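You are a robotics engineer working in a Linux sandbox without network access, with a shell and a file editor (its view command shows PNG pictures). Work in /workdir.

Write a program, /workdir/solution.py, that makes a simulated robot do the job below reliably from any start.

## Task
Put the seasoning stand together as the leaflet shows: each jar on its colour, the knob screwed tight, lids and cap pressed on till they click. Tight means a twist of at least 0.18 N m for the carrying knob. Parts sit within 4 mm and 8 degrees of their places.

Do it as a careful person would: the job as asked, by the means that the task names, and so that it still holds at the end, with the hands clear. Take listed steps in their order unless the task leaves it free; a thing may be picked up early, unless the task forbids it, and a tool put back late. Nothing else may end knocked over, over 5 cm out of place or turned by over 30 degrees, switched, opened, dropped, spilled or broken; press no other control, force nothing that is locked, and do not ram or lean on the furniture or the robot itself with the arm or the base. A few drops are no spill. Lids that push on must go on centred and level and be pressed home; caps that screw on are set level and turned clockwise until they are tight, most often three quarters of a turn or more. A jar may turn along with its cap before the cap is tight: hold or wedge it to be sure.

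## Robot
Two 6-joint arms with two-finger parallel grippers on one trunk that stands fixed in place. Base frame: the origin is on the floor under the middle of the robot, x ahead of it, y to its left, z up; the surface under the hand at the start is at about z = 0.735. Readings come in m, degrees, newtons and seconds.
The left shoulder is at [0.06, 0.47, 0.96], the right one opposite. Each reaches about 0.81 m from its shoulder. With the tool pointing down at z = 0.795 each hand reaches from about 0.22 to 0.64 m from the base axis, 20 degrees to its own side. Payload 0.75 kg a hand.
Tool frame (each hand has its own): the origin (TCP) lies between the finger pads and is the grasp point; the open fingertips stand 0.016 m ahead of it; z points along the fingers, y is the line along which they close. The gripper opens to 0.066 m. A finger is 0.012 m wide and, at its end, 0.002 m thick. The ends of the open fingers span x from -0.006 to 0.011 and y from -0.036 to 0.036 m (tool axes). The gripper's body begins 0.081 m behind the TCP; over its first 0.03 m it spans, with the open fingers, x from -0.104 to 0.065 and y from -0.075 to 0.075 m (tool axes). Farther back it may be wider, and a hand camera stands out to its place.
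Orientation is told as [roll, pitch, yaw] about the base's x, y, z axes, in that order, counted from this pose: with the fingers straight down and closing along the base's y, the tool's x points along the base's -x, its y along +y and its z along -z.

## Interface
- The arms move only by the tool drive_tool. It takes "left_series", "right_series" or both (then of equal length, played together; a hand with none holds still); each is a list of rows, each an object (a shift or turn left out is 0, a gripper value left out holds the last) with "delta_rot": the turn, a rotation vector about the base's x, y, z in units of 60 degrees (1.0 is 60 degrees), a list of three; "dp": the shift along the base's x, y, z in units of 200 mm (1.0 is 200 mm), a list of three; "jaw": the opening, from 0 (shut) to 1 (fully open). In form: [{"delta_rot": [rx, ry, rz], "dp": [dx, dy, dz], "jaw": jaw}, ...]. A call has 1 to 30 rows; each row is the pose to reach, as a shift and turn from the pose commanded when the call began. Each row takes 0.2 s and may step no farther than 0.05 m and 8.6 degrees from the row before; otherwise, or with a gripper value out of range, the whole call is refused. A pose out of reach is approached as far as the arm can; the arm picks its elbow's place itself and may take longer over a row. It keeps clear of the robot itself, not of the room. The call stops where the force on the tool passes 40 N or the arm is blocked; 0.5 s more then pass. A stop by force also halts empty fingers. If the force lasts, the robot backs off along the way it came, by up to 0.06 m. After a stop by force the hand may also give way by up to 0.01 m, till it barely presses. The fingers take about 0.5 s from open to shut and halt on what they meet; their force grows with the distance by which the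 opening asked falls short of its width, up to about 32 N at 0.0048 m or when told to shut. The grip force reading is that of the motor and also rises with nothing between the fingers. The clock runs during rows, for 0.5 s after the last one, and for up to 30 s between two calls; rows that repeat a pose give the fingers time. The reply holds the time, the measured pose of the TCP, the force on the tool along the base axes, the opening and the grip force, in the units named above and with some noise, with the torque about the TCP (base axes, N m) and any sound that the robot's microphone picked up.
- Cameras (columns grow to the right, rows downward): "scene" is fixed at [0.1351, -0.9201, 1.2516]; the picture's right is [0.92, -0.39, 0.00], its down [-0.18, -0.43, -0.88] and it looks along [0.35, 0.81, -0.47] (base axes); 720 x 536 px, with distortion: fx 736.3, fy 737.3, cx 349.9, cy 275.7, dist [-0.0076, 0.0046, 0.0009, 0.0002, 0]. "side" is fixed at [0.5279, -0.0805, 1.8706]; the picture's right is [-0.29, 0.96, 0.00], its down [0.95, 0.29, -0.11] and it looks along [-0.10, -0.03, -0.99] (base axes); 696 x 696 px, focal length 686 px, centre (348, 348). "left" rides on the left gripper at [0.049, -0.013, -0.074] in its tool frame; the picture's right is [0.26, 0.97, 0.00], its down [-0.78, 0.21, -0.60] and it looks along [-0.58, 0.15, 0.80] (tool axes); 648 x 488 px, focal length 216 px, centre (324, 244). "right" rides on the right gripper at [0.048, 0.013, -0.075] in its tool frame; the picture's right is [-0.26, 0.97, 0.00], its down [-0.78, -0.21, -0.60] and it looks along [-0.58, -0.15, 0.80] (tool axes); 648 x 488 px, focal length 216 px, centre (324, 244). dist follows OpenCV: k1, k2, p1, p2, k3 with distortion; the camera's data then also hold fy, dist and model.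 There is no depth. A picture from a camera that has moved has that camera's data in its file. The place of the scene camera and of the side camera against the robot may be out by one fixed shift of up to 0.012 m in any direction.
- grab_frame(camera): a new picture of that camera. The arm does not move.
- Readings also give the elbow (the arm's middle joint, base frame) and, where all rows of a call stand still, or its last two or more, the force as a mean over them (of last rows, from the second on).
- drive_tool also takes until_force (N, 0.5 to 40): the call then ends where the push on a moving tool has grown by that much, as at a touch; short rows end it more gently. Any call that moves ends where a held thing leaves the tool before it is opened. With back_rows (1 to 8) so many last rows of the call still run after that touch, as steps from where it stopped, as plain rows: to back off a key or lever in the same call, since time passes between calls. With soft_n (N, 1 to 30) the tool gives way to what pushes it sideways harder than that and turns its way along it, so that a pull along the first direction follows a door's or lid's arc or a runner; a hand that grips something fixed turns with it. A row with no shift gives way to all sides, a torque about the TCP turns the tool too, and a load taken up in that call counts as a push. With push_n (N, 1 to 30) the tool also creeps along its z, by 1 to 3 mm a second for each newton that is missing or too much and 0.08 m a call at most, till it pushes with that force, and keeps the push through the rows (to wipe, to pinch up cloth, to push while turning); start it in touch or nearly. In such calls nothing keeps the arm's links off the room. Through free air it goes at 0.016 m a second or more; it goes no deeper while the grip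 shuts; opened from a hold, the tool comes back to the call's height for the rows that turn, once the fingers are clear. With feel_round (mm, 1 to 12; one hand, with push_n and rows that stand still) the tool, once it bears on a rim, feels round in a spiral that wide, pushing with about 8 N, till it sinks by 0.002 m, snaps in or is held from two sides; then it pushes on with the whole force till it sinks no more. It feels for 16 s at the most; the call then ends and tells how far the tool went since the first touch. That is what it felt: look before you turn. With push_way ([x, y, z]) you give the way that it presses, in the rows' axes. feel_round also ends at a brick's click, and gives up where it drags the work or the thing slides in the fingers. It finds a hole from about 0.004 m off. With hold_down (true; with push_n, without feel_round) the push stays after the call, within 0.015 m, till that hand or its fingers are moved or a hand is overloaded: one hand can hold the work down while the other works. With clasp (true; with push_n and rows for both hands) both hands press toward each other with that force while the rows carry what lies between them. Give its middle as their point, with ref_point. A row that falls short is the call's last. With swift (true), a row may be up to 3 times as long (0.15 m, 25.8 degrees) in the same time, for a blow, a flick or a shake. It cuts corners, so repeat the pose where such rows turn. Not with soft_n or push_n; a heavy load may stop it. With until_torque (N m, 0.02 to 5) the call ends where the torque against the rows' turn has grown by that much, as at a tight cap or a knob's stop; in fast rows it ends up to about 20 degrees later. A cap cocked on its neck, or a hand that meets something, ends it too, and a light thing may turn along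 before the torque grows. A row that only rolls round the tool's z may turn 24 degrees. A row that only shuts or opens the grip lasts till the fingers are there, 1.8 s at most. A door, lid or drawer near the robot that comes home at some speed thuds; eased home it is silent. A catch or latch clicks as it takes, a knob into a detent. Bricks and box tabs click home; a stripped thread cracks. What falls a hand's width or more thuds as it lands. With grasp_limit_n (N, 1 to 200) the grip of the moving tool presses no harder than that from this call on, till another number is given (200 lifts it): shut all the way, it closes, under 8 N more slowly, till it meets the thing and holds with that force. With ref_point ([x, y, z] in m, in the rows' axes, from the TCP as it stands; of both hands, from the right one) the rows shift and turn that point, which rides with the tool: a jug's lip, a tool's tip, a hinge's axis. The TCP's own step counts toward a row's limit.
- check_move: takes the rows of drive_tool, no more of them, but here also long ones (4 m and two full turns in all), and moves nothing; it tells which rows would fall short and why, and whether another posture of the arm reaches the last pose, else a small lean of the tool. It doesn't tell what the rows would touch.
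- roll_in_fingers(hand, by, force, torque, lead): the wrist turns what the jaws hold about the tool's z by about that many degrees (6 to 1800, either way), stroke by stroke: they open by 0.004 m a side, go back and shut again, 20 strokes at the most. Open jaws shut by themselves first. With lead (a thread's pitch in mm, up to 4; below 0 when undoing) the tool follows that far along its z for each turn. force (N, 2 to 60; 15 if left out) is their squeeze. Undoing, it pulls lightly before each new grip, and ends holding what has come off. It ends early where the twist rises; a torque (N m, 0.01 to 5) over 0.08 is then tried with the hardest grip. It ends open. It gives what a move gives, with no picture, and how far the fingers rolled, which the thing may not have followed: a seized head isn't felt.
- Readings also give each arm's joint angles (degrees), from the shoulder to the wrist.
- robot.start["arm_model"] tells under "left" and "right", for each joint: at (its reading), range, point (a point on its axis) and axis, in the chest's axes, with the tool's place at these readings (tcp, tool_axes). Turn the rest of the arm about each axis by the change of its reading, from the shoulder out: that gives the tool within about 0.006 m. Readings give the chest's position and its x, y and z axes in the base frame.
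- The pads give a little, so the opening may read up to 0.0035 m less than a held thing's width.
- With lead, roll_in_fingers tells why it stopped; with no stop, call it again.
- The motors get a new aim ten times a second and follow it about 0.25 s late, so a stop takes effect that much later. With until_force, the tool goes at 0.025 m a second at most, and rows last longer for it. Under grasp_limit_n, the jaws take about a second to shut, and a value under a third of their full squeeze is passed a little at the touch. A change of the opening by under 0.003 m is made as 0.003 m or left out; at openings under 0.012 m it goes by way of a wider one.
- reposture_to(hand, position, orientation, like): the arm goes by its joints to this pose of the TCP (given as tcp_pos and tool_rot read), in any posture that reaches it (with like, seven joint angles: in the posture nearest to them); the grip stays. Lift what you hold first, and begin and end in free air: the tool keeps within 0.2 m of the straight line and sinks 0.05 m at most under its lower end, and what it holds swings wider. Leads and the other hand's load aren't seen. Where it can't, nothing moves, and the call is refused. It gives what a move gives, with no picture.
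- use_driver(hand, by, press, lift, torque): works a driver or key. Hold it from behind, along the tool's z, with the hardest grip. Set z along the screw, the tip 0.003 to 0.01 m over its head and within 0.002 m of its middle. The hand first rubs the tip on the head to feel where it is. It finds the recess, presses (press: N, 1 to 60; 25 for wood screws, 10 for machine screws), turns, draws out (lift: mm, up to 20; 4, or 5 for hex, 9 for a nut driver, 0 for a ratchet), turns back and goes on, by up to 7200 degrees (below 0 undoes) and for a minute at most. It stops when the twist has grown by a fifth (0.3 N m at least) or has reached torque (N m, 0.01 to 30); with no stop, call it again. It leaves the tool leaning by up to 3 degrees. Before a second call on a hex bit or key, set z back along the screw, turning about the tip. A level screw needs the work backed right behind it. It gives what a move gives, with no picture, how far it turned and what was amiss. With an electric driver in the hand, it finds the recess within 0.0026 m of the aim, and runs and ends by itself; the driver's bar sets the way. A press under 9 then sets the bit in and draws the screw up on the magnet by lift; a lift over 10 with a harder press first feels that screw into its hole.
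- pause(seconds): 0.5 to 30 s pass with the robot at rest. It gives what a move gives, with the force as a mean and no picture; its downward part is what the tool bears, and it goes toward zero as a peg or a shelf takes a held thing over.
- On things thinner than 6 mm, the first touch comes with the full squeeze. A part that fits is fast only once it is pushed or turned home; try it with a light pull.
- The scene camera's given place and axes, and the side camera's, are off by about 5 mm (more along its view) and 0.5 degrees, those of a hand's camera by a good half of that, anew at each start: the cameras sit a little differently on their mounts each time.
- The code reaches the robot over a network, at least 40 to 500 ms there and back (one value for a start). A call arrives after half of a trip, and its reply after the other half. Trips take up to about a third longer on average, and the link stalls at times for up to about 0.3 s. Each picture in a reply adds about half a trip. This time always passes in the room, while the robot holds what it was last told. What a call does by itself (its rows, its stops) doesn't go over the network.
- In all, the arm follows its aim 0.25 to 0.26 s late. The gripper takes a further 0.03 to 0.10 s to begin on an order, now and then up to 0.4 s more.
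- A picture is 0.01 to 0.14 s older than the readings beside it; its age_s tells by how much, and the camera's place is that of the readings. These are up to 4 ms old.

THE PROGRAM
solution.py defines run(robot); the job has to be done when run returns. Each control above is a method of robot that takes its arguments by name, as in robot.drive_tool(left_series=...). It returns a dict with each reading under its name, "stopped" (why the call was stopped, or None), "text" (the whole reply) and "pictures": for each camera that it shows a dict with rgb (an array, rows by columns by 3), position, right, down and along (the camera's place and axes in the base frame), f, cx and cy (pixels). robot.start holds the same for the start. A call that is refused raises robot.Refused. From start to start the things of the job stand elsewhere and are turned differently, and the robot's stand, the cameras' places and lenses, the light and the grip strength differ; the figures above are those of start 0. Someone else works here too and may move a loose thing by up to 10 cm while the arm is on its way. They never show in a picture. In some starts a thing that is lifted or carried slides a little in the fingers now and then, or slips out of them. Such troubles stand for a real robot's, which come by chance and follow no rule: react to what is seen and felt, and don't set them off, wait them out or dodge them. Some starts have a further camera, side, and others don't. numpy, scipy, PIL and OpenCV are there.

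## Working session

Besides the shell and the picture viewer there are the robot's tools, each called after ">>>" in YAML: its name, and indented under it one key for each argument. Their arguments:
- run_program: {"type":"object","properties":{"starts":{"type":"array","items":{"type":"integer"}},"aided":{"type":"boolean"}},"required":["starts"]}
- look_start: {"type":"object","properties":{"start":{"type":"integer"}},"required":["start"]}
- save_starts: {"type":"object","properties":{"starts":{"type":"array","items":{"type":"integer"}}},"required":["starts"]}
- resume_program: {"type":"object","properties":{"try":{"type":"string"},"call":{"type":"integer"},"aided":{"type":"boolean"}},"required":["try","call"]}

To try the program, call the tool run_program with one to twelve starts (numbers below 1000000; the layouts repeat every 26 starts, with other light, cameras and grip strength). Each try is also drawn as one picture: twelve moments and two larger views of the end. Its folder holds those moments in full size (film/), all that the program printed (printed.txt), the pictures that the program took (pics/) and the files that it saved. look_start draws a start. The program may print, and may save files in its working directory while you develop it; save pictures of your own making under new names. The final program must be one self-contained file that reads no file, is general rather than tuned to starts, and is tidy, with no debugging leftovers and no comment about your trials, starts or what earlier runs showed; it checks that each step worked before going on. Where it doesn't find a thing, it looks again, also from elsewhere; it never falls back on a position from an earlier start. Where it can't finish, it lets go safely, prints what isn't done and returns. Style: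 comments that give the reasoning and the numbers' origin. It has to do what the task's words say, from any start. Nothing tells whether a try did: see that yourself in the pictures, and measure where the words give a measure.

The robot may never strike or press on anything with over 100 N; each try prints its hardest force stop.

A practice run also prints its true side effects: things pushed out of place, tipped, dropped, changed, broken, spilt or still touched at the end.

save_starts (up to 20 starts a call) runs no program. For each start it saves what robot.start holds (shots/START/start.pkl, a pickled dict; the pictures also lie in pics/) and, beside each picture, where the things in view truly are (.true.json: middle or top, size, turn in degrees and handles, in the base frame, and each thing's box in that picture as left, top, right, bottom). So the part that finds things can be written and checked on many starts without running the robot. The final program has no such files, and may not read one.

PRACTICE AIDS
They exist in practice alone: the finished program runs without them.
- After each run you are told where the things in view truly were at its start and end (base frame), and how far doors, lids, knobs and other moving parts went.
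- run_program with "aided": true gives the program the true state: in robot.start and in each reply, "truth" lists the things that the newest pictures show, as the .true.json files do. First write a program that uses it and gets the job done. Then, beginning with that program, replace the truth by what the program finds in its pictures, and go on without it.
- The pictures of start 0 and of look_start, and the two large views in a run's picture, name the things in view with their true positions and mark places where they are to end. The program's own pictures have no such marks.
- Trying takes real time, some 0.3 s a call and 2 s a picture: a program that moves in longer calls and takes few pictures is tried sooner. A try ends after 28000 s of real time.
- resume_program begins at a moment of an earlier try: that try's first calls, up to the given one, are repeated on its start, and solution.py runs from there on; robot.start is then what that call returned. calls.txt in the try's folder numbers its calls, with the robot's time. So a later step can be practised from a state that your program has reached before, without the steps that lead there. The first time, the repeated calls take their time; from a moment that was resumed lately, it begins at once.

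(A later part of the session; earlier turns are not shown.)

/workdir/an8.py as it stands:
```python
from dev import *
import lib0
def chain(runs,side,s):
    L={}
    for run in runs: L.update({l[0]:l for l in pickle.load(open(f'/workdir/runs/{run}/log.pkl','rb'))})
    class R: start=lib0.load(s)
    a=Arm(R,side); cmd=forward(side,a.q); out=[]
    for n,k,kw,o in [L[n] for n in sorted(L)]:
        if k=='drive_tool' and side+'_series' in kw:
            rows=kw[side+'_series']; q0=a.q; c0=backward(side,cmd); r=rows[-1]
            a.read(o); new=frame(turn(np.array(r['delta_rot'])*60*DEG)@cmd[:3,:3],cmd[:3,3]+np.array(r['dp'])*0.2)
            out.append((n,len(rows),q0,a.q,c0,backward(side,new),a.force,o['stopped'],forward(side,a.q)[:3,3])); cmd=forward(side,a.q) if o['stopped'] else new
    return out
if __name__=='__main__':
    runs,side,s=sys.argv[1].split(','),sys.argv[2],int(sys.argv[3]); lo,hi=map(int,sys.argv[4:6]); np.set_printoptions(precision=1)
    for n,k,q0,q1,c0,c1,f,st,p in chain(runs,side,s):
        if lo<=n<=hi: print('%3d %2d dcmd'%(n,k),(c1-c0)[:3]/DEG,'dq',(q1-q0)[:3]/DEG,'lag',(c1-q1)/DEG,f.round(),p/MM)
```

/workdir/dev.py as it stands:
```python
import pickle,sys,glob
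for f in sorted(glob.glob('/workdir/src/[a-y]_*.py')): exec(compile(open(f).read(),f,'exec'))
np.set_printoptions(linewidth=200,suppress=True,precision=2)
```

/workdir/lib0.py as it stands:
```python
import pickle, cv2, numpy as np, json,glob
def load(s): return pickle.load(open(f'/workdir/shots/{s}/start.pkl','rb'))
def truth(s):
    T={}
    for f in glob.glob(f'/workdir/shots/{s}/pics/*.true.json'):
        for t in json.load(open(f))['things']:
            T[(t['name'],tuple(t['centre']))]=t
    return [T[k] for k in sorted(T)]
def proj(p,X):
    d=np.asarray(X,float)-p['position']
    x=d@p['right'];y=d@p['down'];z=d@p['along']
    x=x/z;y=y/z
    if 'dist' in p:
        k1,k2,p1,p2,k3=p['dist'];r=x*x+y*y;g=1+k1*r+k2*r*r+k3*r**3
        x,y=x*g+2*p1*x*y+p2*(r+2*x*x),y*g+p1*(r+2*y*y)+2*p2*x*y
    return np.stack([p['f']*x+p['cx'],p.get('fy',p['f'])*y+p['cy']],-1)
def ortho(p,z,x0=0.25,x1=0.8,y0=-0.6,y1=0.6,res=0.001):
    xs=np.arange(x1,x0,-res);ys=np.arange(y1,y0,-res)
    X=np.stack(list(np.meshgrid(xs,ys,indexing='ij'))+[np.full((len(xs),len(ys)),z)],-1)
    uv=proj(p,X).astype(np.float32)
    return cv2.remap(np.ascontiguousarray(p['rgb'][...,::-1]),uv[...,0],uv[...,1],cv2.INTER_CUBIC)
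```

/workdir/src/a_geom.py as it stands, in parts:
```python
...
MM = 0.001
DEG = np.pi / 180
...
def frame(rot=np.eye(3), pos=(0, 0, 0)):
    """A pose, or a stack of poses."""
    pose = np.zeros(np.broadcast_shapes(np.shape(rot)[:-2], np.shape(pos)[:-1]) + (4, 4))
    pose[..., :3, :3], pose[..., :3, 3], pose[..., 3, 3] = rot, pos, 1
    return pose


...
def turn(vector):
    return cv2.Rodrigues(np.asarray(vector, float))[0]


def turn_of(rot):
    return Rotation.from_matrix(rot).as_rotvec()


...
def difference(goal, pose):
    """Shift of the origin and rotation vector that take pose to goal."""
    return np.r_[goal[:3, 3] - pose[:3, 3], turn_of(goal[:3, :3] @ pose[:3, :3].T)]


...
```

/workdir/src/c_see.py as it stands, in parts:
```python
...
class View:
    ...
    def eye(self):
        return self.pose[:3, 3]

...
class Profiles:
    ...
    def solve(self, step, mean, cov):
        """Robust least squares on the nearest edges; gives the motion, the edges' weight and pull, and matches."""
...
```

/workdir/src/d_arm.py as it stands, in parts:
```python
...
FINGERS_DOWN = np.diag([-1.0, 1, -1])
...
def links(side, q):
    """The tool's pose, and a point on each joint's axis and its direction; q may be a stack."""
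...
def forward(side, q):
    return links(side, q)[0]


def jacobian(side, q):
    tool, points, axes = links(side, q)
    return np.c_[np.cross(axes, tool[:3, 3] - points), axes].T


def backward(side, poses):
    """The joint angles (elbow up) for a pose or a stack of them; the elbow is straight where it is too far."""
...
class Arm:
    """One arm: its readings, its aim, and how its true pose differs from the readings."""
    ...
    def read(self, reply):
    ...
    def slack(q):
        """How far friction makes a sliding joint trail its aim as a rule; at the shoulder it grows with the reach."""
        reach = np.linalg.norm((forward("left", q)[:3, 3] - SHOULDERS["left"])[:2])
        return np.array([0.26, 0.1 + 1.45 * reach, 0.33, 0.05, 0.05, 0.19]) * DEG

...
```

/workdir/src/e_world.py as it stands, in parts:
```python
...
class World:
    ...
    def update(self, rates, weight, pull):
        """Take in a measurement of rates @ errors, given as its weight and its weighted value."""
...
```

View /workdir/start0/pics/000_scene.png

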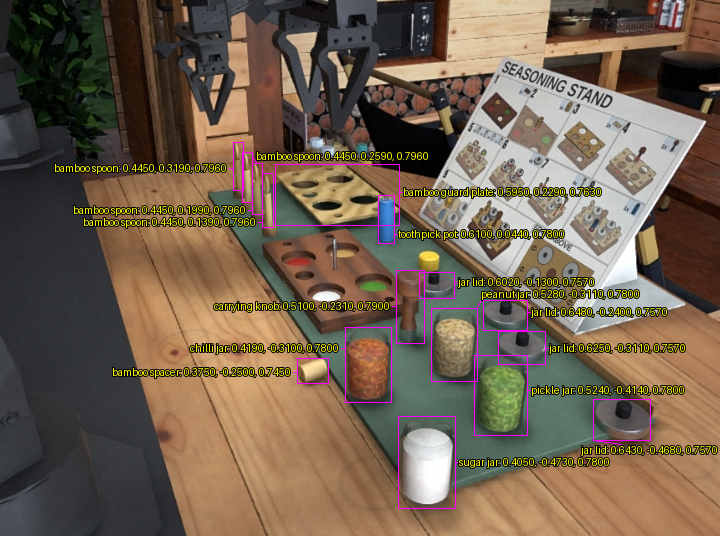

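```bash
cd /workdir; export OMP_NUM_THREADS=1 OPENBLAS_NUM_THREADS=1; python an8.py 011_start1,012_start1,013_start1 right 1 350 412; cat runs/013_start1/printed.txt | tail -40 | cut -c1-220
```

```text
350  5 dcmd [-1.1  2.8  0.4] dq [-0.6  2.7  0.5] lag [-0.7  0.7 -0.4  0.9  0.4  0.2] [1. 1. 1.] [ 505.9 -109.2  836.4]
351  1 dcmd [ 0.3 -1.1  0.3] dq [-0.  0.  0.] lag [-0.4 -0.4 -0.   0.7  0.   0.5] [ 6.  5. -2.] [ 504.6 -110.1  835.8]
352  1 dcmd [-0.  0.  0.] dq [-0.   0.   0.5] lag [-0.4 -0.4 -0.5  0.7  0.6  0.3] [ 8.  7. -2.] [ 504.6 -110.4  833.3]
353  1 dcmd [-0.  -1.2  0.5] dq [ 0.  -0.4  0. ] lag [-0.4 -1.2 -0.1  0.7  0.1 -0. ] [ 8.  6. -5.] [ 504.5 -110.   837.2]
355  1 dcmd [0.1 0.8 0.2] dq [ 0.  -0.   0.2] lag [-0.3 -0.4 -0.1  0.5  0.2  0.4] [ 6.  5. -2.] [ 504.4 -110.3  836.4]
357  1 dcmd [-0.  -0.   0.2] dq [ 0.  -0.   0.1] lag [-0.3 -0.4 -0.   0.4  0.   0.4] [ 6.  4. -1.] [ 504.3 -110.5  836.1]
358  1 dcmd [-0.   0.1 -0. ] dq [-0.   0.   0.1] lag [-0.4 -0.3 -0.1  0.7  0.1  0.6] [ 4.  3. -2.] [ 504.6 -111.   835.3]
359  1 dcmd [-0.   0.   0.1] dq [0. 0. 0.] lag [-0.4 -0.3 -0.   0.8 -0.1  0. ] [ 5.  4. -1.] [ 504.6 -111.   835.3]
360  1 dcmd [ 0.  0. -0.] dq [ 0.  0. -0.] lag [-0.4 -0.3 -0.   0.9 -0.1 -0.1] [ 4.  2. -1.] [ 504.6 -111.   835.3]
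362  3 dcmd [0.1 1.6 0.1] dq [-0.   0.1  0.5] lag [-0.3  1.2 -0.4  0.5 -0.3  0.1] [-9. -7.  5.] [ 503.4 -111.2  832.1]
363  2 dcmd [-0.1 -0.   0.3] dq [ 0.  0. -0.] lag [-0.4  1.2 -0.   0.7 -0.7 -0.2] [-2. -2.  7.] [ 503.5 -111.1  832.1]
365  1 dcmd [ 0.7 -0.3 -1.8] dq [ 0.4  0.2 -0.6] lag [-0.1  0.7 -1.2  0.2  0.8  0.8] [-9. -7. -2.] [ 502.8 -110.2  832.6]
366  1 dcmd [-0.3 -2.2  1.2] dq [-0.  -0.5  0.2] lag [-0.4 -1.  -0.2  0.6  0.2  0.4] [10.  8. -4.] [ 504.6 -110.2  836.8]
367  4 dcmd [-0.   2.6  0.2] dq [0.1 0.8 0.2] lag [-0.4  0.8 -0.2  0.6  0.5  0. ] [-2. -1.  1.] [ 504.5 -109.6  828.3]
369  1 dcmd [0.1 0.  0.4] dq [0.  0.1 0.1] lag [-0.4  0.7  0.   0.2  0.2  0.8] [2. 2. 1.] [ 504.9 -109.6  826.7]
370  2 dcmd [0. 0. 0.] dq [0. 0. 0.] lag [-0.4  0.7 -0.   0.5 -0.   0.4] [2. 0. 2.] [ 504.5 -110.9  826.2]
371  6 dcmd [-0.8 -7.   1.1] dq [-0.6 -5.3  0.7] lag [-0.6 -1.   0.4  0.5  0.1  0.2] [ 9.  7. -2.] [ 500.6 -120.2  871.7]
373  9 dcmd [-2.5 -7.7 22.1] dq [-1.9 -8.3 21.2] lag [-1.2 -0.4  1.3  1.  -1.1  0.2] [ 7.  5. -3.] [ 384.5 -247.4  849. ]
375  4 dcmd [-0.5  2.3  4.5] dq [-0.4  0.6  5.2] lag [-1.4  1.3  0.6  1.2 -1.3 -0.5] [0. 1. 2.] [ 373.5 -257.4  821.8]
377  3 dcmd [0.3 1.4 2.3] dq [-0.   1.1  2.7] lag [-1.   1.5  0.3  0.9 -0.9 -0.2] [-0.  1.  2.] [ 367.3 -259.8  801.2]
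379  1 dcmd [ 0.  -1.6 -0.1] dq [-0.  -0.1  0. ] lag [-1.   0.   0.2  0.8 -1.1  0.2] [ 2.  3. -3.] [ 368.7 -259.2  801.6]
380  2 dcmd [0. 0. 0.] dq [-0. -0. -0.] lag [-1.   0.1  0.2  1.1 -1.  -0.2] [ 4.  3. -0.] [ 369.8 -259.5  801.8]
381  4 dcmd [-0.1 -2.9 -1.1] dq [ 0.  -2.5 -1. ] lag [-1.1 -0.4  0.1  1.1 -1.  -0.1] [-0. -0. -6.] [ 371.1 -259.3  825.1]
383 30 dcmd [ 22.6  18.2 -65.4] dq [ 20.9  26.6 -82.9] lag [ 0.7 -8.8 17.6 -1.6 -9.7  4. ] [-3. -5. -2.] [436.8 -15.  988.2]
384  5 dcmd [ 0.  12.5  0. ] dq [0.1 9.  6.3] lag [ 0.6 -5.3 11.2 -2.1 -7.   3.8] [ -6. -10.  -0.] [453.2  11.2 863.8]
386  2 dcmd [ 2.  -2.4  0.5] dq [ 1.8 -2.3  2.9] lag [ 0.8 -5.4  8.8 -2.3 -5.1  4.2] [ 8. 12. -3.] [448.6  12.8 877.2]
387  2 dcmd [-0.4  1.8  2.8] dq [ 0.3 -2.2  5.9] lag [ 0.1 -1.3  5.7 -1.4 -2.5  3.4] [ 8. 14.  9.] [444.5  11.  869.2]
388  1 dcmd [ 0.3 -2.1  5.9] dq [ 0.  -3.4  6.5] lag [ 0.4 -0.1  5.  -1.6 -1.5  3.2] [10. 14. 14.] [441.3   5.  869.7]
389  2 dcmd [ 0.  -3.4  6.5] dq [-0.3 -3.8  7.3] lag [ 0.8  0.3  4.3 -1.1 -1.5  3. ] [10. 13. 14.] [439.1  -7.  870.1]
391  4 dcmd [-0.3  1.  -0.6] dq [-0.2 -0.2  0.1] lag [ 0.7  1.6  3.6 -0.6 -3.2  2.8] [-5. -9. 20.] [435.7 -15.9 870.8]
392  6 dcmd [-0.2  3.  -6.6] dq [-0.3  4.3 -8.1] lag [ 0.7  0.3  5.  -0.7 -4.1  3.2] [ -9. -13.  17.] [446.2   2.4 868.3]
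393  2 dcmd [ 0.8 -0.9  0.3] dq [ 0.2 -0.4  1. ] lag [ 1.3 -0.2  4.3 -1.2 -3.5  3.6] [ 3.  2. 13.] [447.6   5.5 868.5]
394  2 dcmd [ 0.6 -0.4  1. ] dq [ 0.2 -0.7  1.6] lag [ 1.7  0.1  3.8 -1.1 -2.9  3.4] [ 1. -1. 12.] [447.4   5.8 868.6]
396  2 dcmd [ 0.5 -0.8  1.8] dq [ 0.2 -0.6  1.3] lag [ 2.  -0.2  4.2 -1.3 -3.   3.8] [-3. -9. 10.] [446.8   6.1 868.5]
397  2 dcmd [-0.6 -1.8  1.1] dq [-0.2 -0.8  1.4] lag [ 1.6 -1.2  4.  -0.7 -2.7  3.5] [10.  9.  7.] [446.5   5.8 868.6]
398  1 dcmd [0.8 0.8 1.4] dq [ 0.2 -0.8  1.8] lag [ 2.2  0.5  3.5 -1.3 -2.   3.9] [ 7.  5. 16.] [446.2   5.6 868.7]
399  3 dcmd [-0.6  3.2 -5.1] dq [-0.   2.8 -5.5] lag [ 1.7  0.9  4.  -0.1 -2.2  3.3] [-2. -9. 15.] [446.8   7.2 868.1]
401  3 dcmd [0.  0.2 0.9] dq [-0.  -0.3  0.6] lag [ 1.7  1.3  4.3  0.  -3.1  3.9] [ 3. -2. 21.] [446.8   7.3 867.9]
403  1 dcmd [ 1.3 -3.2  1.8] dq [ 0.8 -1.1  2.5] lag [ 2.2 -0.7  3.6 -1.  -2.   3.5] [10. 10.  7.] [444.    8.4 868.5]
404  1 dcmd [-0.5  0.5  1.1] dq [ 0.  -0.6  1.2] lag [ 1.6  0.4  3.4 -0.3 -2.3  3.3] [ 5.  7. 13.] [443.6   8.4 868.6]
405  1 dcmd [ 0.  -0.6  1.2] dq [-0.  -0.3  0.6] lag [ 1.7  0.1  4.  -0.5 -2.6  3.9] [ 9.  8. 12.] [443.4   8.4 868.6]
406  1 dcmd [-0.  -0.3  0.6] dq [-0.1 -0.7  1.4] lag [ 1.7  0.5  3.3 -0.6 -2.1  3.8] [ 4.  2. 14.] [443.    8.1 868.7]
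407  1 dcmd [-0.1 -0.7  1.4] dq [ 0.  -0.4  0.7] lag [ 1.6  0.1  3.9 -0.6 -2.4  4. ] [ 8.  7. 13.] [442.7   8.2 868.8]
409  1 dcmd [ 0.  -0.5  1. ] dq [-0.1 -0.4  0.8] lag [ 1.7  0.1  4.1 -0.4 -2.7  3.9] [ 8.  7. 14.] [442.6   7.9 868.9]
410  1 dcmd [-0.1 -0.3  0.5] dq [-0.1 -0.6  1. ] lag [ 1.8  0.3  3.6 -0.5 -2.4  3.6] [ 6.  5. 14.] [442.4   7.5 868.9]
411  1 dcmd [-0.1 -0.6  1. ] dq [-0.1 -0.5  1. ] lag [ 1.8  0.3  3.7 -0.6 -2.3  3.7] [ 7.  5. 14.] [442.3   7.1 868.9]
412  3 dcmd [-0.1  4.  -6.6] dq [-0.   3.2 -6.2] lag [ 1.7  1.1  3.3 -0.3 -1.9  3.3] [ -3. -10.  15.] [443.9   9.  868. ]
   [538] > right hand out of reach, approached as far as the arm can: row 1 (row 1: joint 2 at its end (1 is at the shoulder); short by 0.009 m and 0.0 degrees)
   peck 5 546 17 [-0.7 -0.9  2.4] [-5.4 -1.   0.7] [-4.4 -1.   2.4] [-1.1  0.8]
   peck 6 564 17 [ 7.  -2.3  6.4] [ 7.6 -1.4  6.1] [ 5.9 -2.9  5.4] [ 1.8 -0.8]
   peck 7 582 17 [ 3.6 -1.8  5.1] [ 4.  -0.9  5.2] [ 5.4 -2.1  5.1] [-1.2  0.3]
   peck 8 600 17 [-3.3  0.6  5. ] [-2.6  1.7  4.7] [0.6 0.8 5.1] [-3.6 -1.2]
   [613] STOP stopped in row 9 (right hand): the force on the tool passed its limit at 40 N (the readings are from after the stop); the commanded pose is now the measured one
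Traceback (most recent call last):
  File "solution.py", line 1400, in run
    try: main(R)
         ~~~~^^^
  File "solution.py", line 1426, in main
    job(W,named(W,n),through(W,WELLS[n],4),4*MM)
    ~~~^^^^^^^^^^^^^^^^^^^^^^^^^^^^^^^^^^^^^^^^^
  File "solution.py", line 1409, in job
    for on,p in m.to.mouths: c.enter(on,p)
                             ~~~~~~~^^^^^^
  File "solution.py", line 1228, in enter
    self.sink(apply(on.pose, point) + aside - 4 * MM * UP)
    ~~~~~~~~~^^^^^^^^^^^^^^^^^^^^^^^^^^^^^^^^^^^^^^^^^^^^^
  File "solution.py", line 1206, in sink
    inch(self.arm, self.tool(foot), self.thing.place[:3, 3], np.array([0.5, 0.5, 1.5]) * MM, 2.5 * MM, touching=True)
    ~~~~^^^^^^^^^^^^^^^^^^^^^^^^^^^^^^^^^^^^^^^^^^^^^^^^^^^^^^^^^^^^^^^^^^^^^^^^^^^^^^^^^^^^^^^^^^^^^^^^^^^^^^^^^^^^^
  File "solution.py", line 941, in inch
    return arm.follow([arm.q + step * k / count for k in range(1, count + 1)], **options)
           ~~~~~~~~~~^^^^^^^^^^^^^^^^^^^^^^^^^^^^^^^^^^^^^^^^^^^^^^^^^^^^^^^^^^^^^^^^^^^^
  File "solution.py", line 660, in follow
    stopped = self.drive(aims, **options)
  File "solution.py", line 645, in drive
    self.read(self.robot.drive_tool(**{self.side + "_series": rows}, **options))
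              ~~~~~~~~~~~~~~~~~~~~~^^^^^^^^^^^^^^^^^^^^^^^^^^^^^^^^^^^^^^^^^^^^
  File "solution.py", line 1341, in call
    out=getattr(s.r,k)(**kw); s.n+=1
Refused: row 1 steps farther than a row can; nothing moved

calls 614 real 961 cpu 15
```

```bash
cd /workdir; export OMP_NUM_THREADS=1 OPENBLAS_NUM_THREADS=1; cat an10.py; cat > an11.py <<'E'
from dev import *
import lib0
def seq(runs,side,s):
    L={}
    for run in runs: L.update({l[0]:l for l in pickle.load(open(f'/workdir/runs/{run}/log.pkl','rb'))})
    class R: start=lib0.load(s)
    a=Arm(R,side); cmd=forward(side,a.q); out=[dict(n=0,q=a.q,cmd=cmd,seg=0,w=a.width,dq=np.zeros(6),last=np.zeros(6),F=a.force,stop=False,rows=0)]; seg=0
    for n,k,kw,o in [L[n] for n in sorted(L)]:
        if k=='drive_tool' and side+'_series' in kw:
            rows=kw[side+'_series']; q0=a.q
            P=[frame(turn(np.array(r.get('delta_rot',[0,0,0]))*60*DEG)@cmd[:3,:3],cmd[:3,3]+np.array(r.get('dp',[0,0,0]))*0.2) for r in rows]
            a.read(o); Q=backward(side,np.array([cmd]+P))
            last=Q[-1]-Q[max(0,len(Q)-3)]
            st=bool(o['stopped']) or 'out of reach' in o['text']
            if st: seg+=1
            cmd=forward(side,a.q) if o['stopped'] else P[-1]
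            out.append(dict(n=n,q=a.q,cmd=cmd,seg=seg,w=a.width,jaw=rows[-1].get('jaw'),dq=a.q-q0,last=last,F=a.force,stop=st,rows=len(rows),text=o['text']))
    return out
if __name__=='__main__':
    np.set_printoptions(precision=1)
    runs,side,s=sys.argv[1].split(','),sys.argv[2],int(sys.argv[3])
    for d in seq(runs,side,s):
        if d['stop'] or np.abs(d['dq']).max()>8*DEG or d['n']==0:
            T=forward(side,d['q']); e=difference(d['cmd'],T)
            print('%3d seg%d'%(d['n'],d['seg']),'q',(d['q']/DEG).round(),'dp',e[:3]/MM,'rot(tool)',T[:3,:3].T@e[3:]/DEG,'lag',(backward(side,d['cmd'])-d['q'])/DEG,'w%d'%(d['w']/MM))
E
python an11.py 011_start1,012_start1,013_start1 right 1 | head -90
```

```text
from an8 import *
np.set_printoptions(precision=2)
for runs,side,s in ((['011_start1','012_start1'],'right',1),(['011_start9'],'right',9),(['010_start9'],'left',9),(['011_start1','012_start1','013_start1'],'left',1)):
    C=chain(runs,side,s); print(runs,side)
    off=np.array([difference(forward(side,c[5]),forward(side,c[3])) for c in C])/np.r_[[MM]*3,[DEG]*3]
    for i in range(0,len(C),max(1,len(C)//9)): print(' ',C[i][0],off[max(0,i-2):i+3].mean(0).round(1))
    # rotation offset about the horizontal axis across / along the arm, on small moves
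    d=np.array([(b[5]-b[3])-(a[5]-a[3]) for a,b in zip(C,C[1:])])/DEG; small=np.array([c[1]<=2 and np.abs(c[5]-c[4]).max()>1e-4 and np.abs(c[5]-c[4]).max()<3*DEG for c in C[1:]])
    both=small[1:]&small[:-1]; print('  sd',d[small].std(0),'n',both.sum(),'lag1 corr',(d[1:][both]*d[:-1][both]).mean(0)/d[small].var(0))
  0 seg0 q [21.  6. 83.  0. 93. 21.] dp [0. 0. 0.] rot(tool) [0. 0. 0.] lag [-0.  0.  0. -0. -0. -0.] w66
  1 seg0 q [  9. -27. 129.   0.  78.   9.] dp [-0.6 -2.7 -4.3] rot(tool) [0.3 0.2 0.1] lag [-0.5  0.2  0.7 -0.2 -0.6 -0.3] w66
  7 seg0 q [44. 22. 81. -0. 73.  4.] dp [1.1 6.  1.8] rot(tool) [ 0.3 -0.4 -0.5] lag [ 0.6  0.6 -1.3 -0.4  0.3  0.2] w66
  9 seg0 q [ 35.   9. 104.  -5.  61.  26.] dp [ 2.2 -1.1  4.9] rot(tool) [-0.3 -0.5  0.7] lag [-0.4 -0.5 -0.3  0.1  0.1  0.2] w66
 11 seg0 q [ 39.  23. 111.   7.  42. -57.] dp [-0.6  2.9 -4.8] rot(tool) [ 0.7  0.5 -0.5] lag [ 0.8  0.7 -0.  -1.2 -1.   1.2] w38
 20 seg0 q [46. 52. 49. -2. 73.  1.] dp [2.  6.3 3.2] rot(tool) [ 0.5 -0.5  0.2] lag [ 0.5  1.2 -2.8 -0.6  1.1  0.8] w19
 31 seg0 q [ 11. -28. 127.  -2.  78.  11.] dp [-1.1 -2.8 -4.1] rot(tool) [0.4 0.4 0.7] lag [-0.4  0.2  0.7 -0.3 -0.4  0.3] w37
 56 seg0 q [ 28.  22. 101.  -0.  38.  -3.] dp [5.5 5.5 2.7] rot(tool) [ 0.3 -0.6 -0.3] lag [ 0.4  0.6 -1.5 -0.7  0.2  0.7] w49
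 65 seg0 q [46. 37. 67. -2. 56.  1.] dp [3.9 5.5 6. ] rot(tool) [ 0.4 -1.1  0. ] lag [ 0.3  0.4 -1.6 -0.7  0.1  0.6] w32
 93 seg0 q [ 50.  42.  60. -19.  63.  52.] dp [1.9 5.2 5.5] rot(tool) [-0.4 -0.6  0.1] lag [ 0.2  0.5 -1.7 -0.1  0.6  0. ] w32
 96 seg0 q [ 40.  42.  60.  15.  64. -50.] dp [4.7 1.4 5.4] rot(tool) [ 1.5 -0.3 -0.3] lag [ 0.1 -0.2 -0.6 -0.9 -0.5  0.4] w46
 99 seg0 q [ 51.  41.  62. -20.  61.  52.] dp [0.6 6.5 7.1] rot(tool) [-0.6 -0.4  0.1] lag [ 0.3  0.4 -2.   0.3  0.9 -0.2] w32
102 seg0 q [ 41.  41.  61.  14.  62. -50.] dp [5.5 1.2 5.2] rot(tool) [ 1.4 -0.  -0.3] lag [ 0.1  0.1 -1.2 -1.1 -0.1  0.5] w46
104 seg0 q [ 51.  41.  62. -20.  62.  52.] dp [0.9 6.  5.7] rot(tool) [-0.6 -0.2  0.1] lag [ 0.2  0.5 -1.9  0.4  0.8 -0.4] w32
107 seg0 q [ 41.  42.  60.  14.  63. -50.] dp [5.4 0.8 5.6] rot(tool) [ 1.5 -0.1 -0.4] lag [ 0.1 -0.1 -0.9 -1.1 -0.3  0.3] w46
109 seg0 q [ 51.  41.  62. -20.  61.  51.] dp [1.6 5.9 7.1] rot(tool) [-0.6 -0.5  0.2] lag [ 0.2  0.4 -2.   0.3  0.8 -0.2] w32
112 seg0 q [ 40.  42.  61.  14.  63. -50.] dp [5.  1.6 5.8] rot(tool) [ 1.5 -0.1 -0.4] lag [ 0.1 -0.  -1.  -1.1 -0.3  0.4] w46
114 seg0 q [ 51.  41.  62. -20.  61.  51.] dp [1.3 5.7 7. ] rot(tool) [-0.6 -0.3  0.3] lag [ 0.2  0.4 -2.   0.4  1.  -0.2] w32
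117 seg0 q [ 41.  42.  60.  14.  63. -50.] dp [5.  0.3 4.9] rot(tool) [ 1.5 -0.  -0.4] lag [ 0.1 -0.1 -0.7 -1.2 -0.3  0.4] w46
120 seg0 q [ 51.  41.  62. -20.  61.  52.] dp [2.3 5.2 6. ] rot(tool) [-0.5 -0.4  0.3] lag [ 0.1  0.5 -2.1  0.3  0.9 -0.2] w32
123 seg0 q [ 40.  42.  61.  14.  62. -49.] dp [5.5 2.1 5.5] rot(tool) [ 1.5 -0.1 -0.4] lag [ 0.2  0.1 -1.2 -1.3 -0.2  0.5] w46
126 seg0 q [ 51.  42.  61. -20.  61.  52.] dp [1.4 5.7 6.4] rot(tool) [-0.6 -0.2  0.5] lag [ 0.2  0.5 -2.2  0.5  1.1 -0.1] w32
129 seg0 q [ 41.  42.  60.  14.  62. -49.] dp [5.8 1.7 5.9] rot(tool) [ 1.6 -0.1 -0.2] lag [ 0.1  0.1 -1.2 -1.2 -0.2  0.7] w46
132 seg0 q [ 51.  42.  60. -20.  62.  52.] dp [1.9 5.6 7.7] rot(tool) [-0.5 -0.5  0.6] lag [ 0.2  0.4 -2.1  0.1  0.9  0.2] w32
135 seg0 q [ 41.  43.  59.  14.  62. -47.] dp [4.8 1.7 5.6] rot(tool) [ 1.4 -0.2 -0.5] lag [ 0.1 -0.  -0.9 -1.1 -0.3  0.3] w46
141 seg0 q [ 38.  45.  48.  16.  78. -63.] dp [4.2 0.4 6. ] rot(tool) [ 1.9  0.1 -0.6] lag [ 0.1 -0.7  0.2 -1.  -1.2 -0.1] w46
146 seg0 q [ 52.  46.  53. -22.  70.  66.] dp [0.9 6.1 6.3] rot(tool) [-1.1 -0.1  0.4] lag [ 0.2  0.3 -1.7  0.5  0.4 -0.1] w32
149 seg0 q [ 40.  47.  50.  16.  72. -64.] dp [4.1 1.7 5.7] rot(tool) [ 1.7  0.1 -0.4] lag [ 0.2 -0.4 -0.3 -1.  -0.8  0.2] w47
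152 seg0 q [ 52.  46.  53. -22.  70.  66.] dp [0.9 6.7 7.9] rot(tool) [-1.  -0.2  0.5] lag [ 0.2  0.4 -2.2  0.4  0.8 -0. ] w32
155 seg0 q [ 40.  48.  50.  16.  73. -64.] dp [4.5 0.5 5.7] rot(tool) [ 1.8  0.2 -0.5] lag [ 0.1 -0.6  0.  -1.1 -1.   0.1] w47
158 seg0 q [ 52.  47.  52. -22.  70.  66.] dp [1.1 5.1 7.6] rot(tool) [-1.1 -0.1  0.4] lag [ 0.1  0.  -1.5  0.6  0.3 -0.2] w32
161 seg0 q [ 40.  47.  51.  16.  72. -64.] dp [5.4 0.9 5.6] rot(tool) [ 1.7  0.4 -0.4] lag [ 0.1 -0.2 -0.8 -1.2 -0.4  0.4] w47
163 seg0 q [ 52.  47.  52. -22.  71.  66.] dp [3.  5.3 7.2] rot(tool) [-1.  -0.3  1. ] lag [ 0.   0.5 -2.2  0.3  0.6  0.3] w32
166 seg0 q [ 39.  48.  50.  16.  73. -64.] dp [4.8 1.6 6.2] rot(tool) [ 1.8  0.2 -0.4] lag [ 0.2 -0.3 -0.7 -1.2 -0.6  0.4] w47
168 seg0 q [ 52.  47.  52. -22.  71.  66.] dp [2.7 5.8 8.3] rot(tool) [-1.2 -0.2  0.7] lag [ 0.   0.3 -2.1  0.5  0.5 -0. ] w32
171 seg0 q [ 40.  48.  49.  16.  73. -64.] dp [4.4 1.1 5.6] rot(tool) [ 1.8  0.2 -0.5] lag [ 0.2 -0.5 -0.1 -1.2 -0.9  0.1] w47
173 seg0 q [ 52.  46.  53. -22.  70.  66.] dp [1.7 6.  6.6] rot(tool) [-0.9 -0.1  0.7] lag [ 0.1  0.5 -2.2  0.5  0.7  0. ] w32
176 seg0 q [ 40.  47.  51.  16.  72. -64.] dp [5.3 1.3 5.5] rot(tool) [ 1.6  0.2 -0.5] lag [ 0.1 -0.1 -0.9 -1.  -0.4  0.2] w47
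178 seg0 q [ 52.  47.  52. -22.  70.  66.] dp [1.5 4.8 6.4] rot(tool) [-0.9  0.1  0.6] lag [ 0.   0.4 -1.9  0.6  0.7 -0.1] w32
181 seg0 q [ 40.  48.  49.  16.  73. -64.] dp [4.8 0.4 5.7] rot(tool) [ 1.7  0.2 -0.5] lag [ 0.1 -0.5 -0.1 -1.1 -0.9  0.1] w47
183 seg0 q [ 52.  47.  52. -22.  70.  66.] dp [1.8 5.1 7.5] rot(tool) [-1.  -0.3  0.5] lag [ 0.1  0.2 -1.7  0.4  0.4 -0.1] w32
186 seg0 q [ 40.  48.  50.  16.  72. -64.] dp [4.8 0.6 6.1] rot(tool) [ 1.7  0.1 -0.3] lag [ 0.1 -0.5 -0.3 -1.  -0.7  0.3] w47
188 seg0 q [ 48.  39.  66. -11.  55.  25.] dp [2.2 6.  7.5] rot(tool) [-0.  -1.   0.1] lag [ 0.4  0.3 -1.8 -0.4  0.6  0.5] w32
189 seg0 q [ 52.  47.  53. -22.  70.  67.] dp [2.9 5.4 7.9] rot(tool) [-1.2 -0.1  0.7] lag [-0.1  0.3 -2.1  0.6  0.5 -0.2] w32
192 seg0 q [ 39.  48.  50.  16.  72. -64.] dp [5.1 0.5 6.6] rot(tool) [ 1.8  0.3 -0.4] lag [ 0.1 -0.5 -0.4 -1.2 -0.7  0.3] w47
194 seg0 q [ 48.  39.  66. -11.  54.  25.] dp [1.4 5.8 7.7] rot(tool) [ 0.1 -0.3  0.1] lag [ 0.4  0.6 -2.4 -0.2  1.7  0.4] w32
195 seg0 q [ 52.  47.  52. -22.  70.  66.] dp [1.7 5.9 8. ] rot(tool) [-1.1 -0.2  0.8] lag [ 0.1  0.2 -1.9  0.5  0.5  0.1] w32
198 seg0 q [ 39.  47.  50.  16.  72. -64.] dp [4.9 1.  5.1] rot(tool) [ 1.6  0.2 -0.6] lag [ 0.1 -0.2 -0.6 -1.  -0.6 -0. ] w47
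202 seg0 q [ 48.  39.  66. -11.  54.  25.] dp [1.2 6.3 5.5] rot(tool) [ 0.  -0.4  0.1] lag [ 0.4  0.7 -2.2 -0.2  1.2  0.4] w32
203 seg0 q [ 52.  47.  53. -22.  70.  66.] dp [1.4 6.2 5.5] rot(tool) [-1.1  0.   0.5] lag [ 0.1  0.5 -1.9  0.7  0.4 -0.2] w32
206 seg0 q [ 39.  48.  50.  16.  72. -64.] dp [5.8 1.1 6.2] rot(tool) [ 1.8  0.2 -0.4] lag [ 0.1 -0.2 -0.8 -1.2 -0.6  0.3] w47
211 seg0 q [ 48.  39.  66. -11.  54.  24.] dp [1.7 6.5 5.4] rot(tool) [ 0.1 -0.7  0.4] lag [ 0.5  0.7 -2.1 -0.5  1.   0.9] w32
212 seg0 q [ 52.  47.  52. -22.  70.  66.] dp [1.9 5.8 5.5] rot(tool) [-1.1 -0.2  0.6] lag [ 0.1  0.4 -1.7  0.4  0.1  0.1] w32
215 seg0 q [ 39.  48.  50.  16.  72. -64.] dp [4.7 0.6 6.4] rot(tool) [ 1.7  0.3 -0.5] lag [ 0.1 -0.5 -0.4 -1.2 -0.6  0.3] w47
219 seg0 q [ 48.  40.  66. -11.  54.  24.] dp [1.3 6.7 8.8] rot(tool) [ 0.1 -1.   0.5] lag [ 0.5  0.2 -1.9 -0.6  0.8  1. ] w32
220 seg0 q [ 52.  47.  53. -22.  70.  67.] dp [1.7 6.9 8.9] rot(tool) [-1.3  0.   0.4] lag [ 0.1  0.4 -2.4  0.8  0.7 -0.5] w32
223 seg0 q [ 40.  48.  50.  16.  72. -64.] dp [5.2 0.8 5.7] rot(tool) [ 1.7  0.1 -0.5] lag [ 0.1 -0.4 -0.3 -1.  -0.8  0.1] w47
225 seg0 q [ 48.  39.  66. -11.  54.  24.] dp [1.4 6.1 5.8] rot(tool) [ 0.1 -0.4  0.4] lag [ 0.4  0.6 -2.2 -0.3  1.2  0.7] w32
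226 seg0 q [ 52.  47.  53. -22.  70.  66.] dp [1.5 6.7 5.9] rot(tool) [-1.3 -0.1  0.4] lag [ 0.1  0.4 -1.8  0.6  0.1 -0.2] w32
229 seg0 q [ 39.  48.  50.  16.  72. -65.] dp [4.9 1.3 6.3] rot(tool) [ 1.8  0.1 -0.2] lag [ 0.1 -0.5 -0.3 -1.  -0.9  0.4] w47
231 seg1 q [ 44.  39.  67.   5.  54. -18.] dp [0. 0. 0.] rot(tool) [0. 0. 0.] lag [ 0. -0.  0. -0. -0.  0.] w32
236 seg1 q [ 38.  44.  50.  17.  78. -64.] dp [ 0.4 -2.3 -2.7] rot(tool) [0.8 0.9 0.1] lag [ 0.2 -0.6  1.3 -1.2 -1.1  0.4] w47
241 seg2 q [ 40.  44.  58.  15.  65. -56.] dp [0. 0. 0.] rot(tool) [0. 0. 0.] lag [-0. -0. -0. -0.  0.  0.] w32
248 seg3 q [ 48.  40.  65. -10.  55.  19.] dp [0. 0. 0.] rot(tool) [0. 0. 0.] lag [ 0. -0. -0.  0.  0.  0.] w32
251 seg3 q [ 40.  47.  51.  17.  72. -64.] dp [ 4.1 -0.6 -2.9] rot(tool) [ 1.5  0.7 -0.1] lag [ 0.2 -0.1  0.5 -1.3 -1.5  0.3] w47
253 seg4 q [ 40.  46.  53.  17.  71. -62.] dp [0. 0. 0.] rot(tool) [0. 0. 0.] lag [ 0. -0.  0.  0.  0.  0.] w32
257 seg4 q [21. 28. 88. -5. 55.  7.] dp [ 1.7 -3.9  2.5] rot(tool) [-1.3 -0.7  1.7] lag [-1.  -0.7  0.6  1.6 -0.9 -0.2] w66
266 seg4 q [57. 32. 88. -2. 51. -4.] dp [-0.8 -1.2 -9.4] rot(tool) [-1.1  0.4  1.1] lag [-0.4  1.   0.3  1.4 -0.8 -0.3] w48
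272 seg4 q [ 12. -27. 128.  -2.  78.  12.] dp [ -2.3  -4.5 -12.9] rot(tool) [-1.4  0.8  1.9] lag [-2.6  0.3  2.3  1.6 -2.1 -1. ] w65
323 seg4 q [  7.  23. 101.   0.  41.  -8.] dp [ 5.6 -6.  -6.6] rot(tool) [-0.9 -0.2  1.2] lag [-1.3  1.4 -0.9  1.9 -0.6 -1.5] w65
332 seg4 q [ 36.  40.  66.   7.  61. -35.] dp [ 1.7  4.  -1.4] rot(tool) [-0.3 -0.4  0.7] lag [ 0.1  0.8 -1.2  0.5  0.2  0.6] w48
373 seg4 q [35. 30. 90. -1. 80.  4.] dp [ 0.2 -6.1 -2.9] rot(tool) [-1.4 -0.1  1.6] lag [-1.2 -0.4  1.3  1.  -1.1  0.2] w66
383 seg4 q [  55.   56.   14.  -16.  102. -119.] dp [-2.6 -3.5 -0.1] rot(tool) [0.5 2.3 1.1] lag [ 0.7 -8.8 17.6 -1.6 -9.7  4. ] w49
384 seg4 q [  56.   65.   20.  -15.   88. -118.] dp [-1.  -1.6 -1.3] rot(tool) [0.5 2.3 1.4] lag [ 0.6 -5.3 11.2 -2.1 -7.   3.8] w49
392 seg4 q [  57.   58.   35.  -19.   81. -114.] dp [ -7.5  -0.2 -29. ] rot(tool) [-0.7 -0.   0.7] lag [ 0.7  0.3  5.  -0.7 -4.1  3.2] w49
505 seg4 q [  54.   47.   61.  -17.   63. -108.] dp [ 5.1 -8.2  7. ] rot(tool) [-0.3  2.4  2.3] lag [-0.1 -1.7  2.4 -2.8 -1.1  3.6] w49
506 seg4 q [  54.   58.   40.  -16.   77. -112.] dp [ 7.3 -3.3 -9.6] rot(tool) [0.1 2.2 1.6] lag [-0.1  0.   2.2 -2.2 -3.1  2.6] w49
511 seg4 q [  53.   68.   21.  -15.   86. -115.] dp [-4.8  6.3 -8.6] rot(tool) [0.8 1.4 1.2] lag [ 1.  -1.7  5.3 -1.2 -4.4  3.3] w49
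513 seg5 q [  54.   71.   15.  -15.   88. -115.] dp [-18.3  18.8  -1.2] rot(tool) [ 1.3  1.3 -0.8] lag [ 2.7 -1.9  4.2 -1.  -3.2  2.4] w49
529 seg5 q [  53.   65.   26.  -10.   83. -116.] dp [-0.7  2.8 11.7] rot(tool) [1.  1.9 1.1] lag [ 0.6 -2.9  3.8 -1.4 -2.5  2. ] w49
538 seg6 q [  53.   70.   14.  -10.   88. -116.] dp [-0.1  2.1  1.4] rot(tool) [-0.4  2.5  0.9] lag [ 0.9 -1.3  2.6 -2.6 -1.8  2.2] w49
607 seg6 q [  50.   59.   38.   -4.   76. -114.] dp [-11.5  -2.3 -23.8] rot(tool) [-3.7 -0.3  0.1] lag [ 1.2  2.7 -0.9 -1.3  1.7  1.7] w49
608 seg6 q [  51.   53.   50.   -5.   72. -111.] dp [-11.3  -4.2 -24.7] rot(tool) [-3.9  0.   0.1] lag [ 1.1  2.5 -0.1 -1.6  1.4  2. ] w49
609 seg6 q [  50.   45.   65.   -3.   64. -114.] dp [-10.5 -10.4 -29. ] rot(tool) [-4.4 -0.4  0.6] lag [ 0.7  2.4  1.2 -1.7  0.6  2.3] w49
610 seg6 q [  50.   33.   88.   -5.   52. -110.] dp [-17.  -14.6 -38.5] rot(tool) [-5.9 -0.9  1. ] lag [ 1.1  3.8  1.6 -1.8  0.6  3.6] w49
612 seg6 q [  51.   14.  124.   -1.   34. -119.] dp [-29.3 -25.5 -47.8] rot(tool) [-8.3 -2.8  0. ] lag [ 2.2  6.5  2.8 -2.9 -0.6  4.9] w49
613 seg7 q [  50.   10.  131.   -1.   30. -118.] dp [0. 0. 0.] rot(tool) [0. 0. 0.] lag [ 0. -0.  0. -0. -0.  0.] w49
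```

```bash
cd /workdir; export OMP_NUM_THREADS=1 OPENBLAS_NUM_THREADS=1; ls runs/*/log.pkl; cat > an12.py <<'E'
from an11 import *
np.set_printoptions(precision=2)
def grav(side,q):
    T,P,A=links(side,q)
    arm=lambda p:np.cross(A,p-P)[:,2]   # dz/dq of a point
    el=-arm(P[2])*[0,1,0,0,0,0]; wr=-arm(P[3])*[0,1,1,0,0,0]
    ax=[-np.cross(A,T[:3,k])[:,2] for k in range(3)]
    return el,wr,ax,-arm(T[:3,3])
def rows(side,d,nseg):
    q=d['q']; T=forward(side,q); el,wr,ax,tcp=grav(side,q); I=np.eye(6)
    J=jacobian(side,q); Ji=np.linalg.inv(J)@np.block([[np.eye(3),np.zeros((3,3))],[np.zeros((3,3)),T[:3,:3]]])
    off=np.zeros((6,6*nseg)); off[:,6*d['seg']:6*d['seg']+6]=Ji*np.r_[[MM]*3,[DEG]*3]
    big=np.array([0,1,1,0,0,0]); sm=np.array([0,0,0,1,1,1])
    G=[el,wr*I[1],wr*I[2],ax[2]*I[1]*.2,ax[2]*I[2]*.2,ax[2]*I[3]*.2,ax[2]*I[4]*.2,ax[0]*sm*.2,ax[1]*sm*.2]
    fr=np.diag(np.sign(d['dq'])*Arm.slack(q))
    return np.c_[off,np.array(G).T*DEG,fr], np.linalg.inv(J)@difference(d['cmd'],T)
for runs,side,s in [(['011_start1','012_start1','013_start1'],'right',1),(['011_start1','012_start1','013_start1'],'left',1),(['011_start9'],'right',9),(['011_start9'],'left',9),(['011_start25'],'right',25),(['011_start25'],'left',25),(['009_start8'],'right',8),(['009_start20'],'right',20),(['005_start0'],'right',0),(['005_start0'],'left',0),(['005_start8'],'right',8),(['005_start20'],'right',20),(['006_start0'],'right',0)]:
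    try: D=seq(runs,side,s)
    except Exception as e: print(runs,e); continue
    D=[d for d in D if not d['stop'] and np.abs(d['dq']).max()>3*DEG and d['n']<383 and (d['jaw'] or 0)>0.01]; nseg=max(d['seg'] for d in D)+1
    A,b,w=[],[],[]
    for d in D:
        a,y=rows(side,d,nseg); A.append(a); b.append(y); w.append(np.where((np.abs(d['dq'])>0.7*DEG)&(d['dq']*d['last']>0)&(np.abs(d['last'])>0.2*DEG),1/(0.2*DEG),1/(0.6*DEG)))
    A=np.vstack(A); b=np.concatenate(b); w=np.concatenate(w)
    pr=np.r_[np.tile([10,10,10,2,2,2],nseg),[3]*9,[0.5]*6]; mu=np.r_[np.zeros(6*nseg+9),np.ones(6)]
    x=mu+np.linalg.solve((A.T*w**2)@A+np.diag(1/pr**2),(A.T*w**2)@(b-A@mu)); r=((b-A@x)/DEG).reshape(-1,6); ok=(w>200).reshape(-1,6)
    print(runs[-1],side,len(D),'off0',x[:6].round(1),'G',x[-15:-6].round(1),'fr',x[-6:].round(1),'res',np.sqrt((r**2*ok).sum(0)/ok.sum(0).clip(1)))
    T=forward(side,seq(runs,side,s)[0]['q']); print('     start',T[:3,3]/MM,turn_of(T[:3,:3].T@FINGERS_DOWN)/DEG)
E
python an12.py
```

```text
runs/004_start0/log.pkl
runs/005_start0/log.pkl
runs/005_start20/log.pkl
runs/005_start8/log.pkl
runs/006_start0/log.pkl
runs/007_start8/log.pkl
runs/008_start1/log.pkl
runs/008_start8/log.pkl
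runs/009_start1/log.pkl
runs/009_start20/log.pkl
runs/009_start8/log.pkl
runs/010_start1/log.pkl
runs/010_start25/log.pkl
runs/010_start9/log.pkl
runs/011_start1/log.pkl
runs/011_start25/log.pkl
runs/011_start9/log.pkl
runs/012_start1/log.pkl
runs/013_start1/log.pkl
013_start1 right 52 off0 [-0.4 -0.3 -7.3  0.4  1.1 -0. ] G [-1.5 -2.1 -1.6 -0.6 -1.  -0.2 -0.8  0.2  0.1] fr [1.1 1.  1.5 1.  1.8 1.1] res [0.09 0.12 0.25 0.1  0.2  0.14]
     start [ 419.78 -331.09 1061.08] [-0.35 -1.07  0.15]
013_start1 left 12 off0 [ -1.5   0.9 -12.9  -1.1   0.7  -0.2] G [-1.6 -1.8 -2.4 -0.4 -3.  -0.6 -0.9 -1.4 -0.8] fr [0.9 1.  1.3 1.2 1.2 1.4] res [0.2  0.14 0.15 0.13 0.17 0.25]
     start [348.24  53.7  955.51] [ 0.94 -0.79 -0.43]
011_start9 right 18 off0 [-0.8  0.3 -5.9  0.3  1.  -0. ] G [-0.4 -1.8 -1.8 -0.  -1.8 -0.   0.7  0.3  0.4] fr [1.  0.8 1.  0.9 1.3 1. ] res [0.1  0.2  0.16 0.12 0.16 0.17]
     start [ 398.95 -357.17 1041.77] [-0.43 -0.97  0.14]
011_start9 left 7 off0 [ 3.2 -0.3 -8.4 -1.1  0.1  0. ] G [-1.2 -2.7  2.   1.8  0.7 -2.  -2.9 -0.4  1.3] fr [1.2 1.  1.4 1.3 1.1 1.3] res [0.08 0.14 0.12 0.26 0.15 0.12]
     start [350.59  37.12 955.21] [ 1.21 -0.82 -0.32]
011_start25 right 11 off0 [ 0.4  0.3 -7.2  0.5  1.1  0. ] G [-0.1 -2.9 -0.4 -0.2 -1.9 -0.1 -1.9  1.1 -0. ] fr [1.1 0.8 1.  1.  1.4 1.1] res [0.06 0.12 0.09 0.03 0.31 0.1 ]
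     start [ 371.49 -326.48 1085.36] [-0.51 -1.15  0.02]
011_start25 left 6 off0 [ 0.5  1.5 -8.9 -0.9  0.4 -0.3] G [-2.2 -1.2 -0.8  0.5 -1.  -0.3 -1.   0.  -0.8] fr [0.8 1.1 1.2 1.2 0.9 1.2] res [0.2  0.12 0.27 0.13 0.17 0.16]
     start [349.24  51.26 955.56] [ 1.11 -0.84 -0.23]
009_start8 right 20 off0 [ 1.7  0.1 -5.1  0.8  0.6 -0. ] G [-1.5 -2.  -0.7 -0.2  0.3  0.  -0.2  0.7 -0.2] fr [1.  0.8 1.6 1.  1.7 1. ] res [0.19 0.09 0.14 0.06 0.25 0.05]
     start [ 346.92 -233.74 1082.23] [-0.78 -0.89  0.25]
009_start20 right 20 off0 [ 0.  -1.1 -5.5  0.7  0.7  0. ] G [-2.5 -1.2 -2.2 -0.2 -0.5  0.  -0.3  0.2  0.1] fr [0.9 1.  1.2 1.  1.1 0.7] res [0.12 0.08 0.14 0.   0.14 0.12]
     start [ 336.83 -248.48 1077.53] [-0.77 -0.97  0.14]
['005_start0'] too many values to unpack (expected 4)
['005_start0'] too many values to unpack (expected 4)
['005_start8'] too many values to unpack (expected 4)
['005_start20'] too many values to unpack (expected 4)
['006_start0'] too many values to unpack (expected 4)
```

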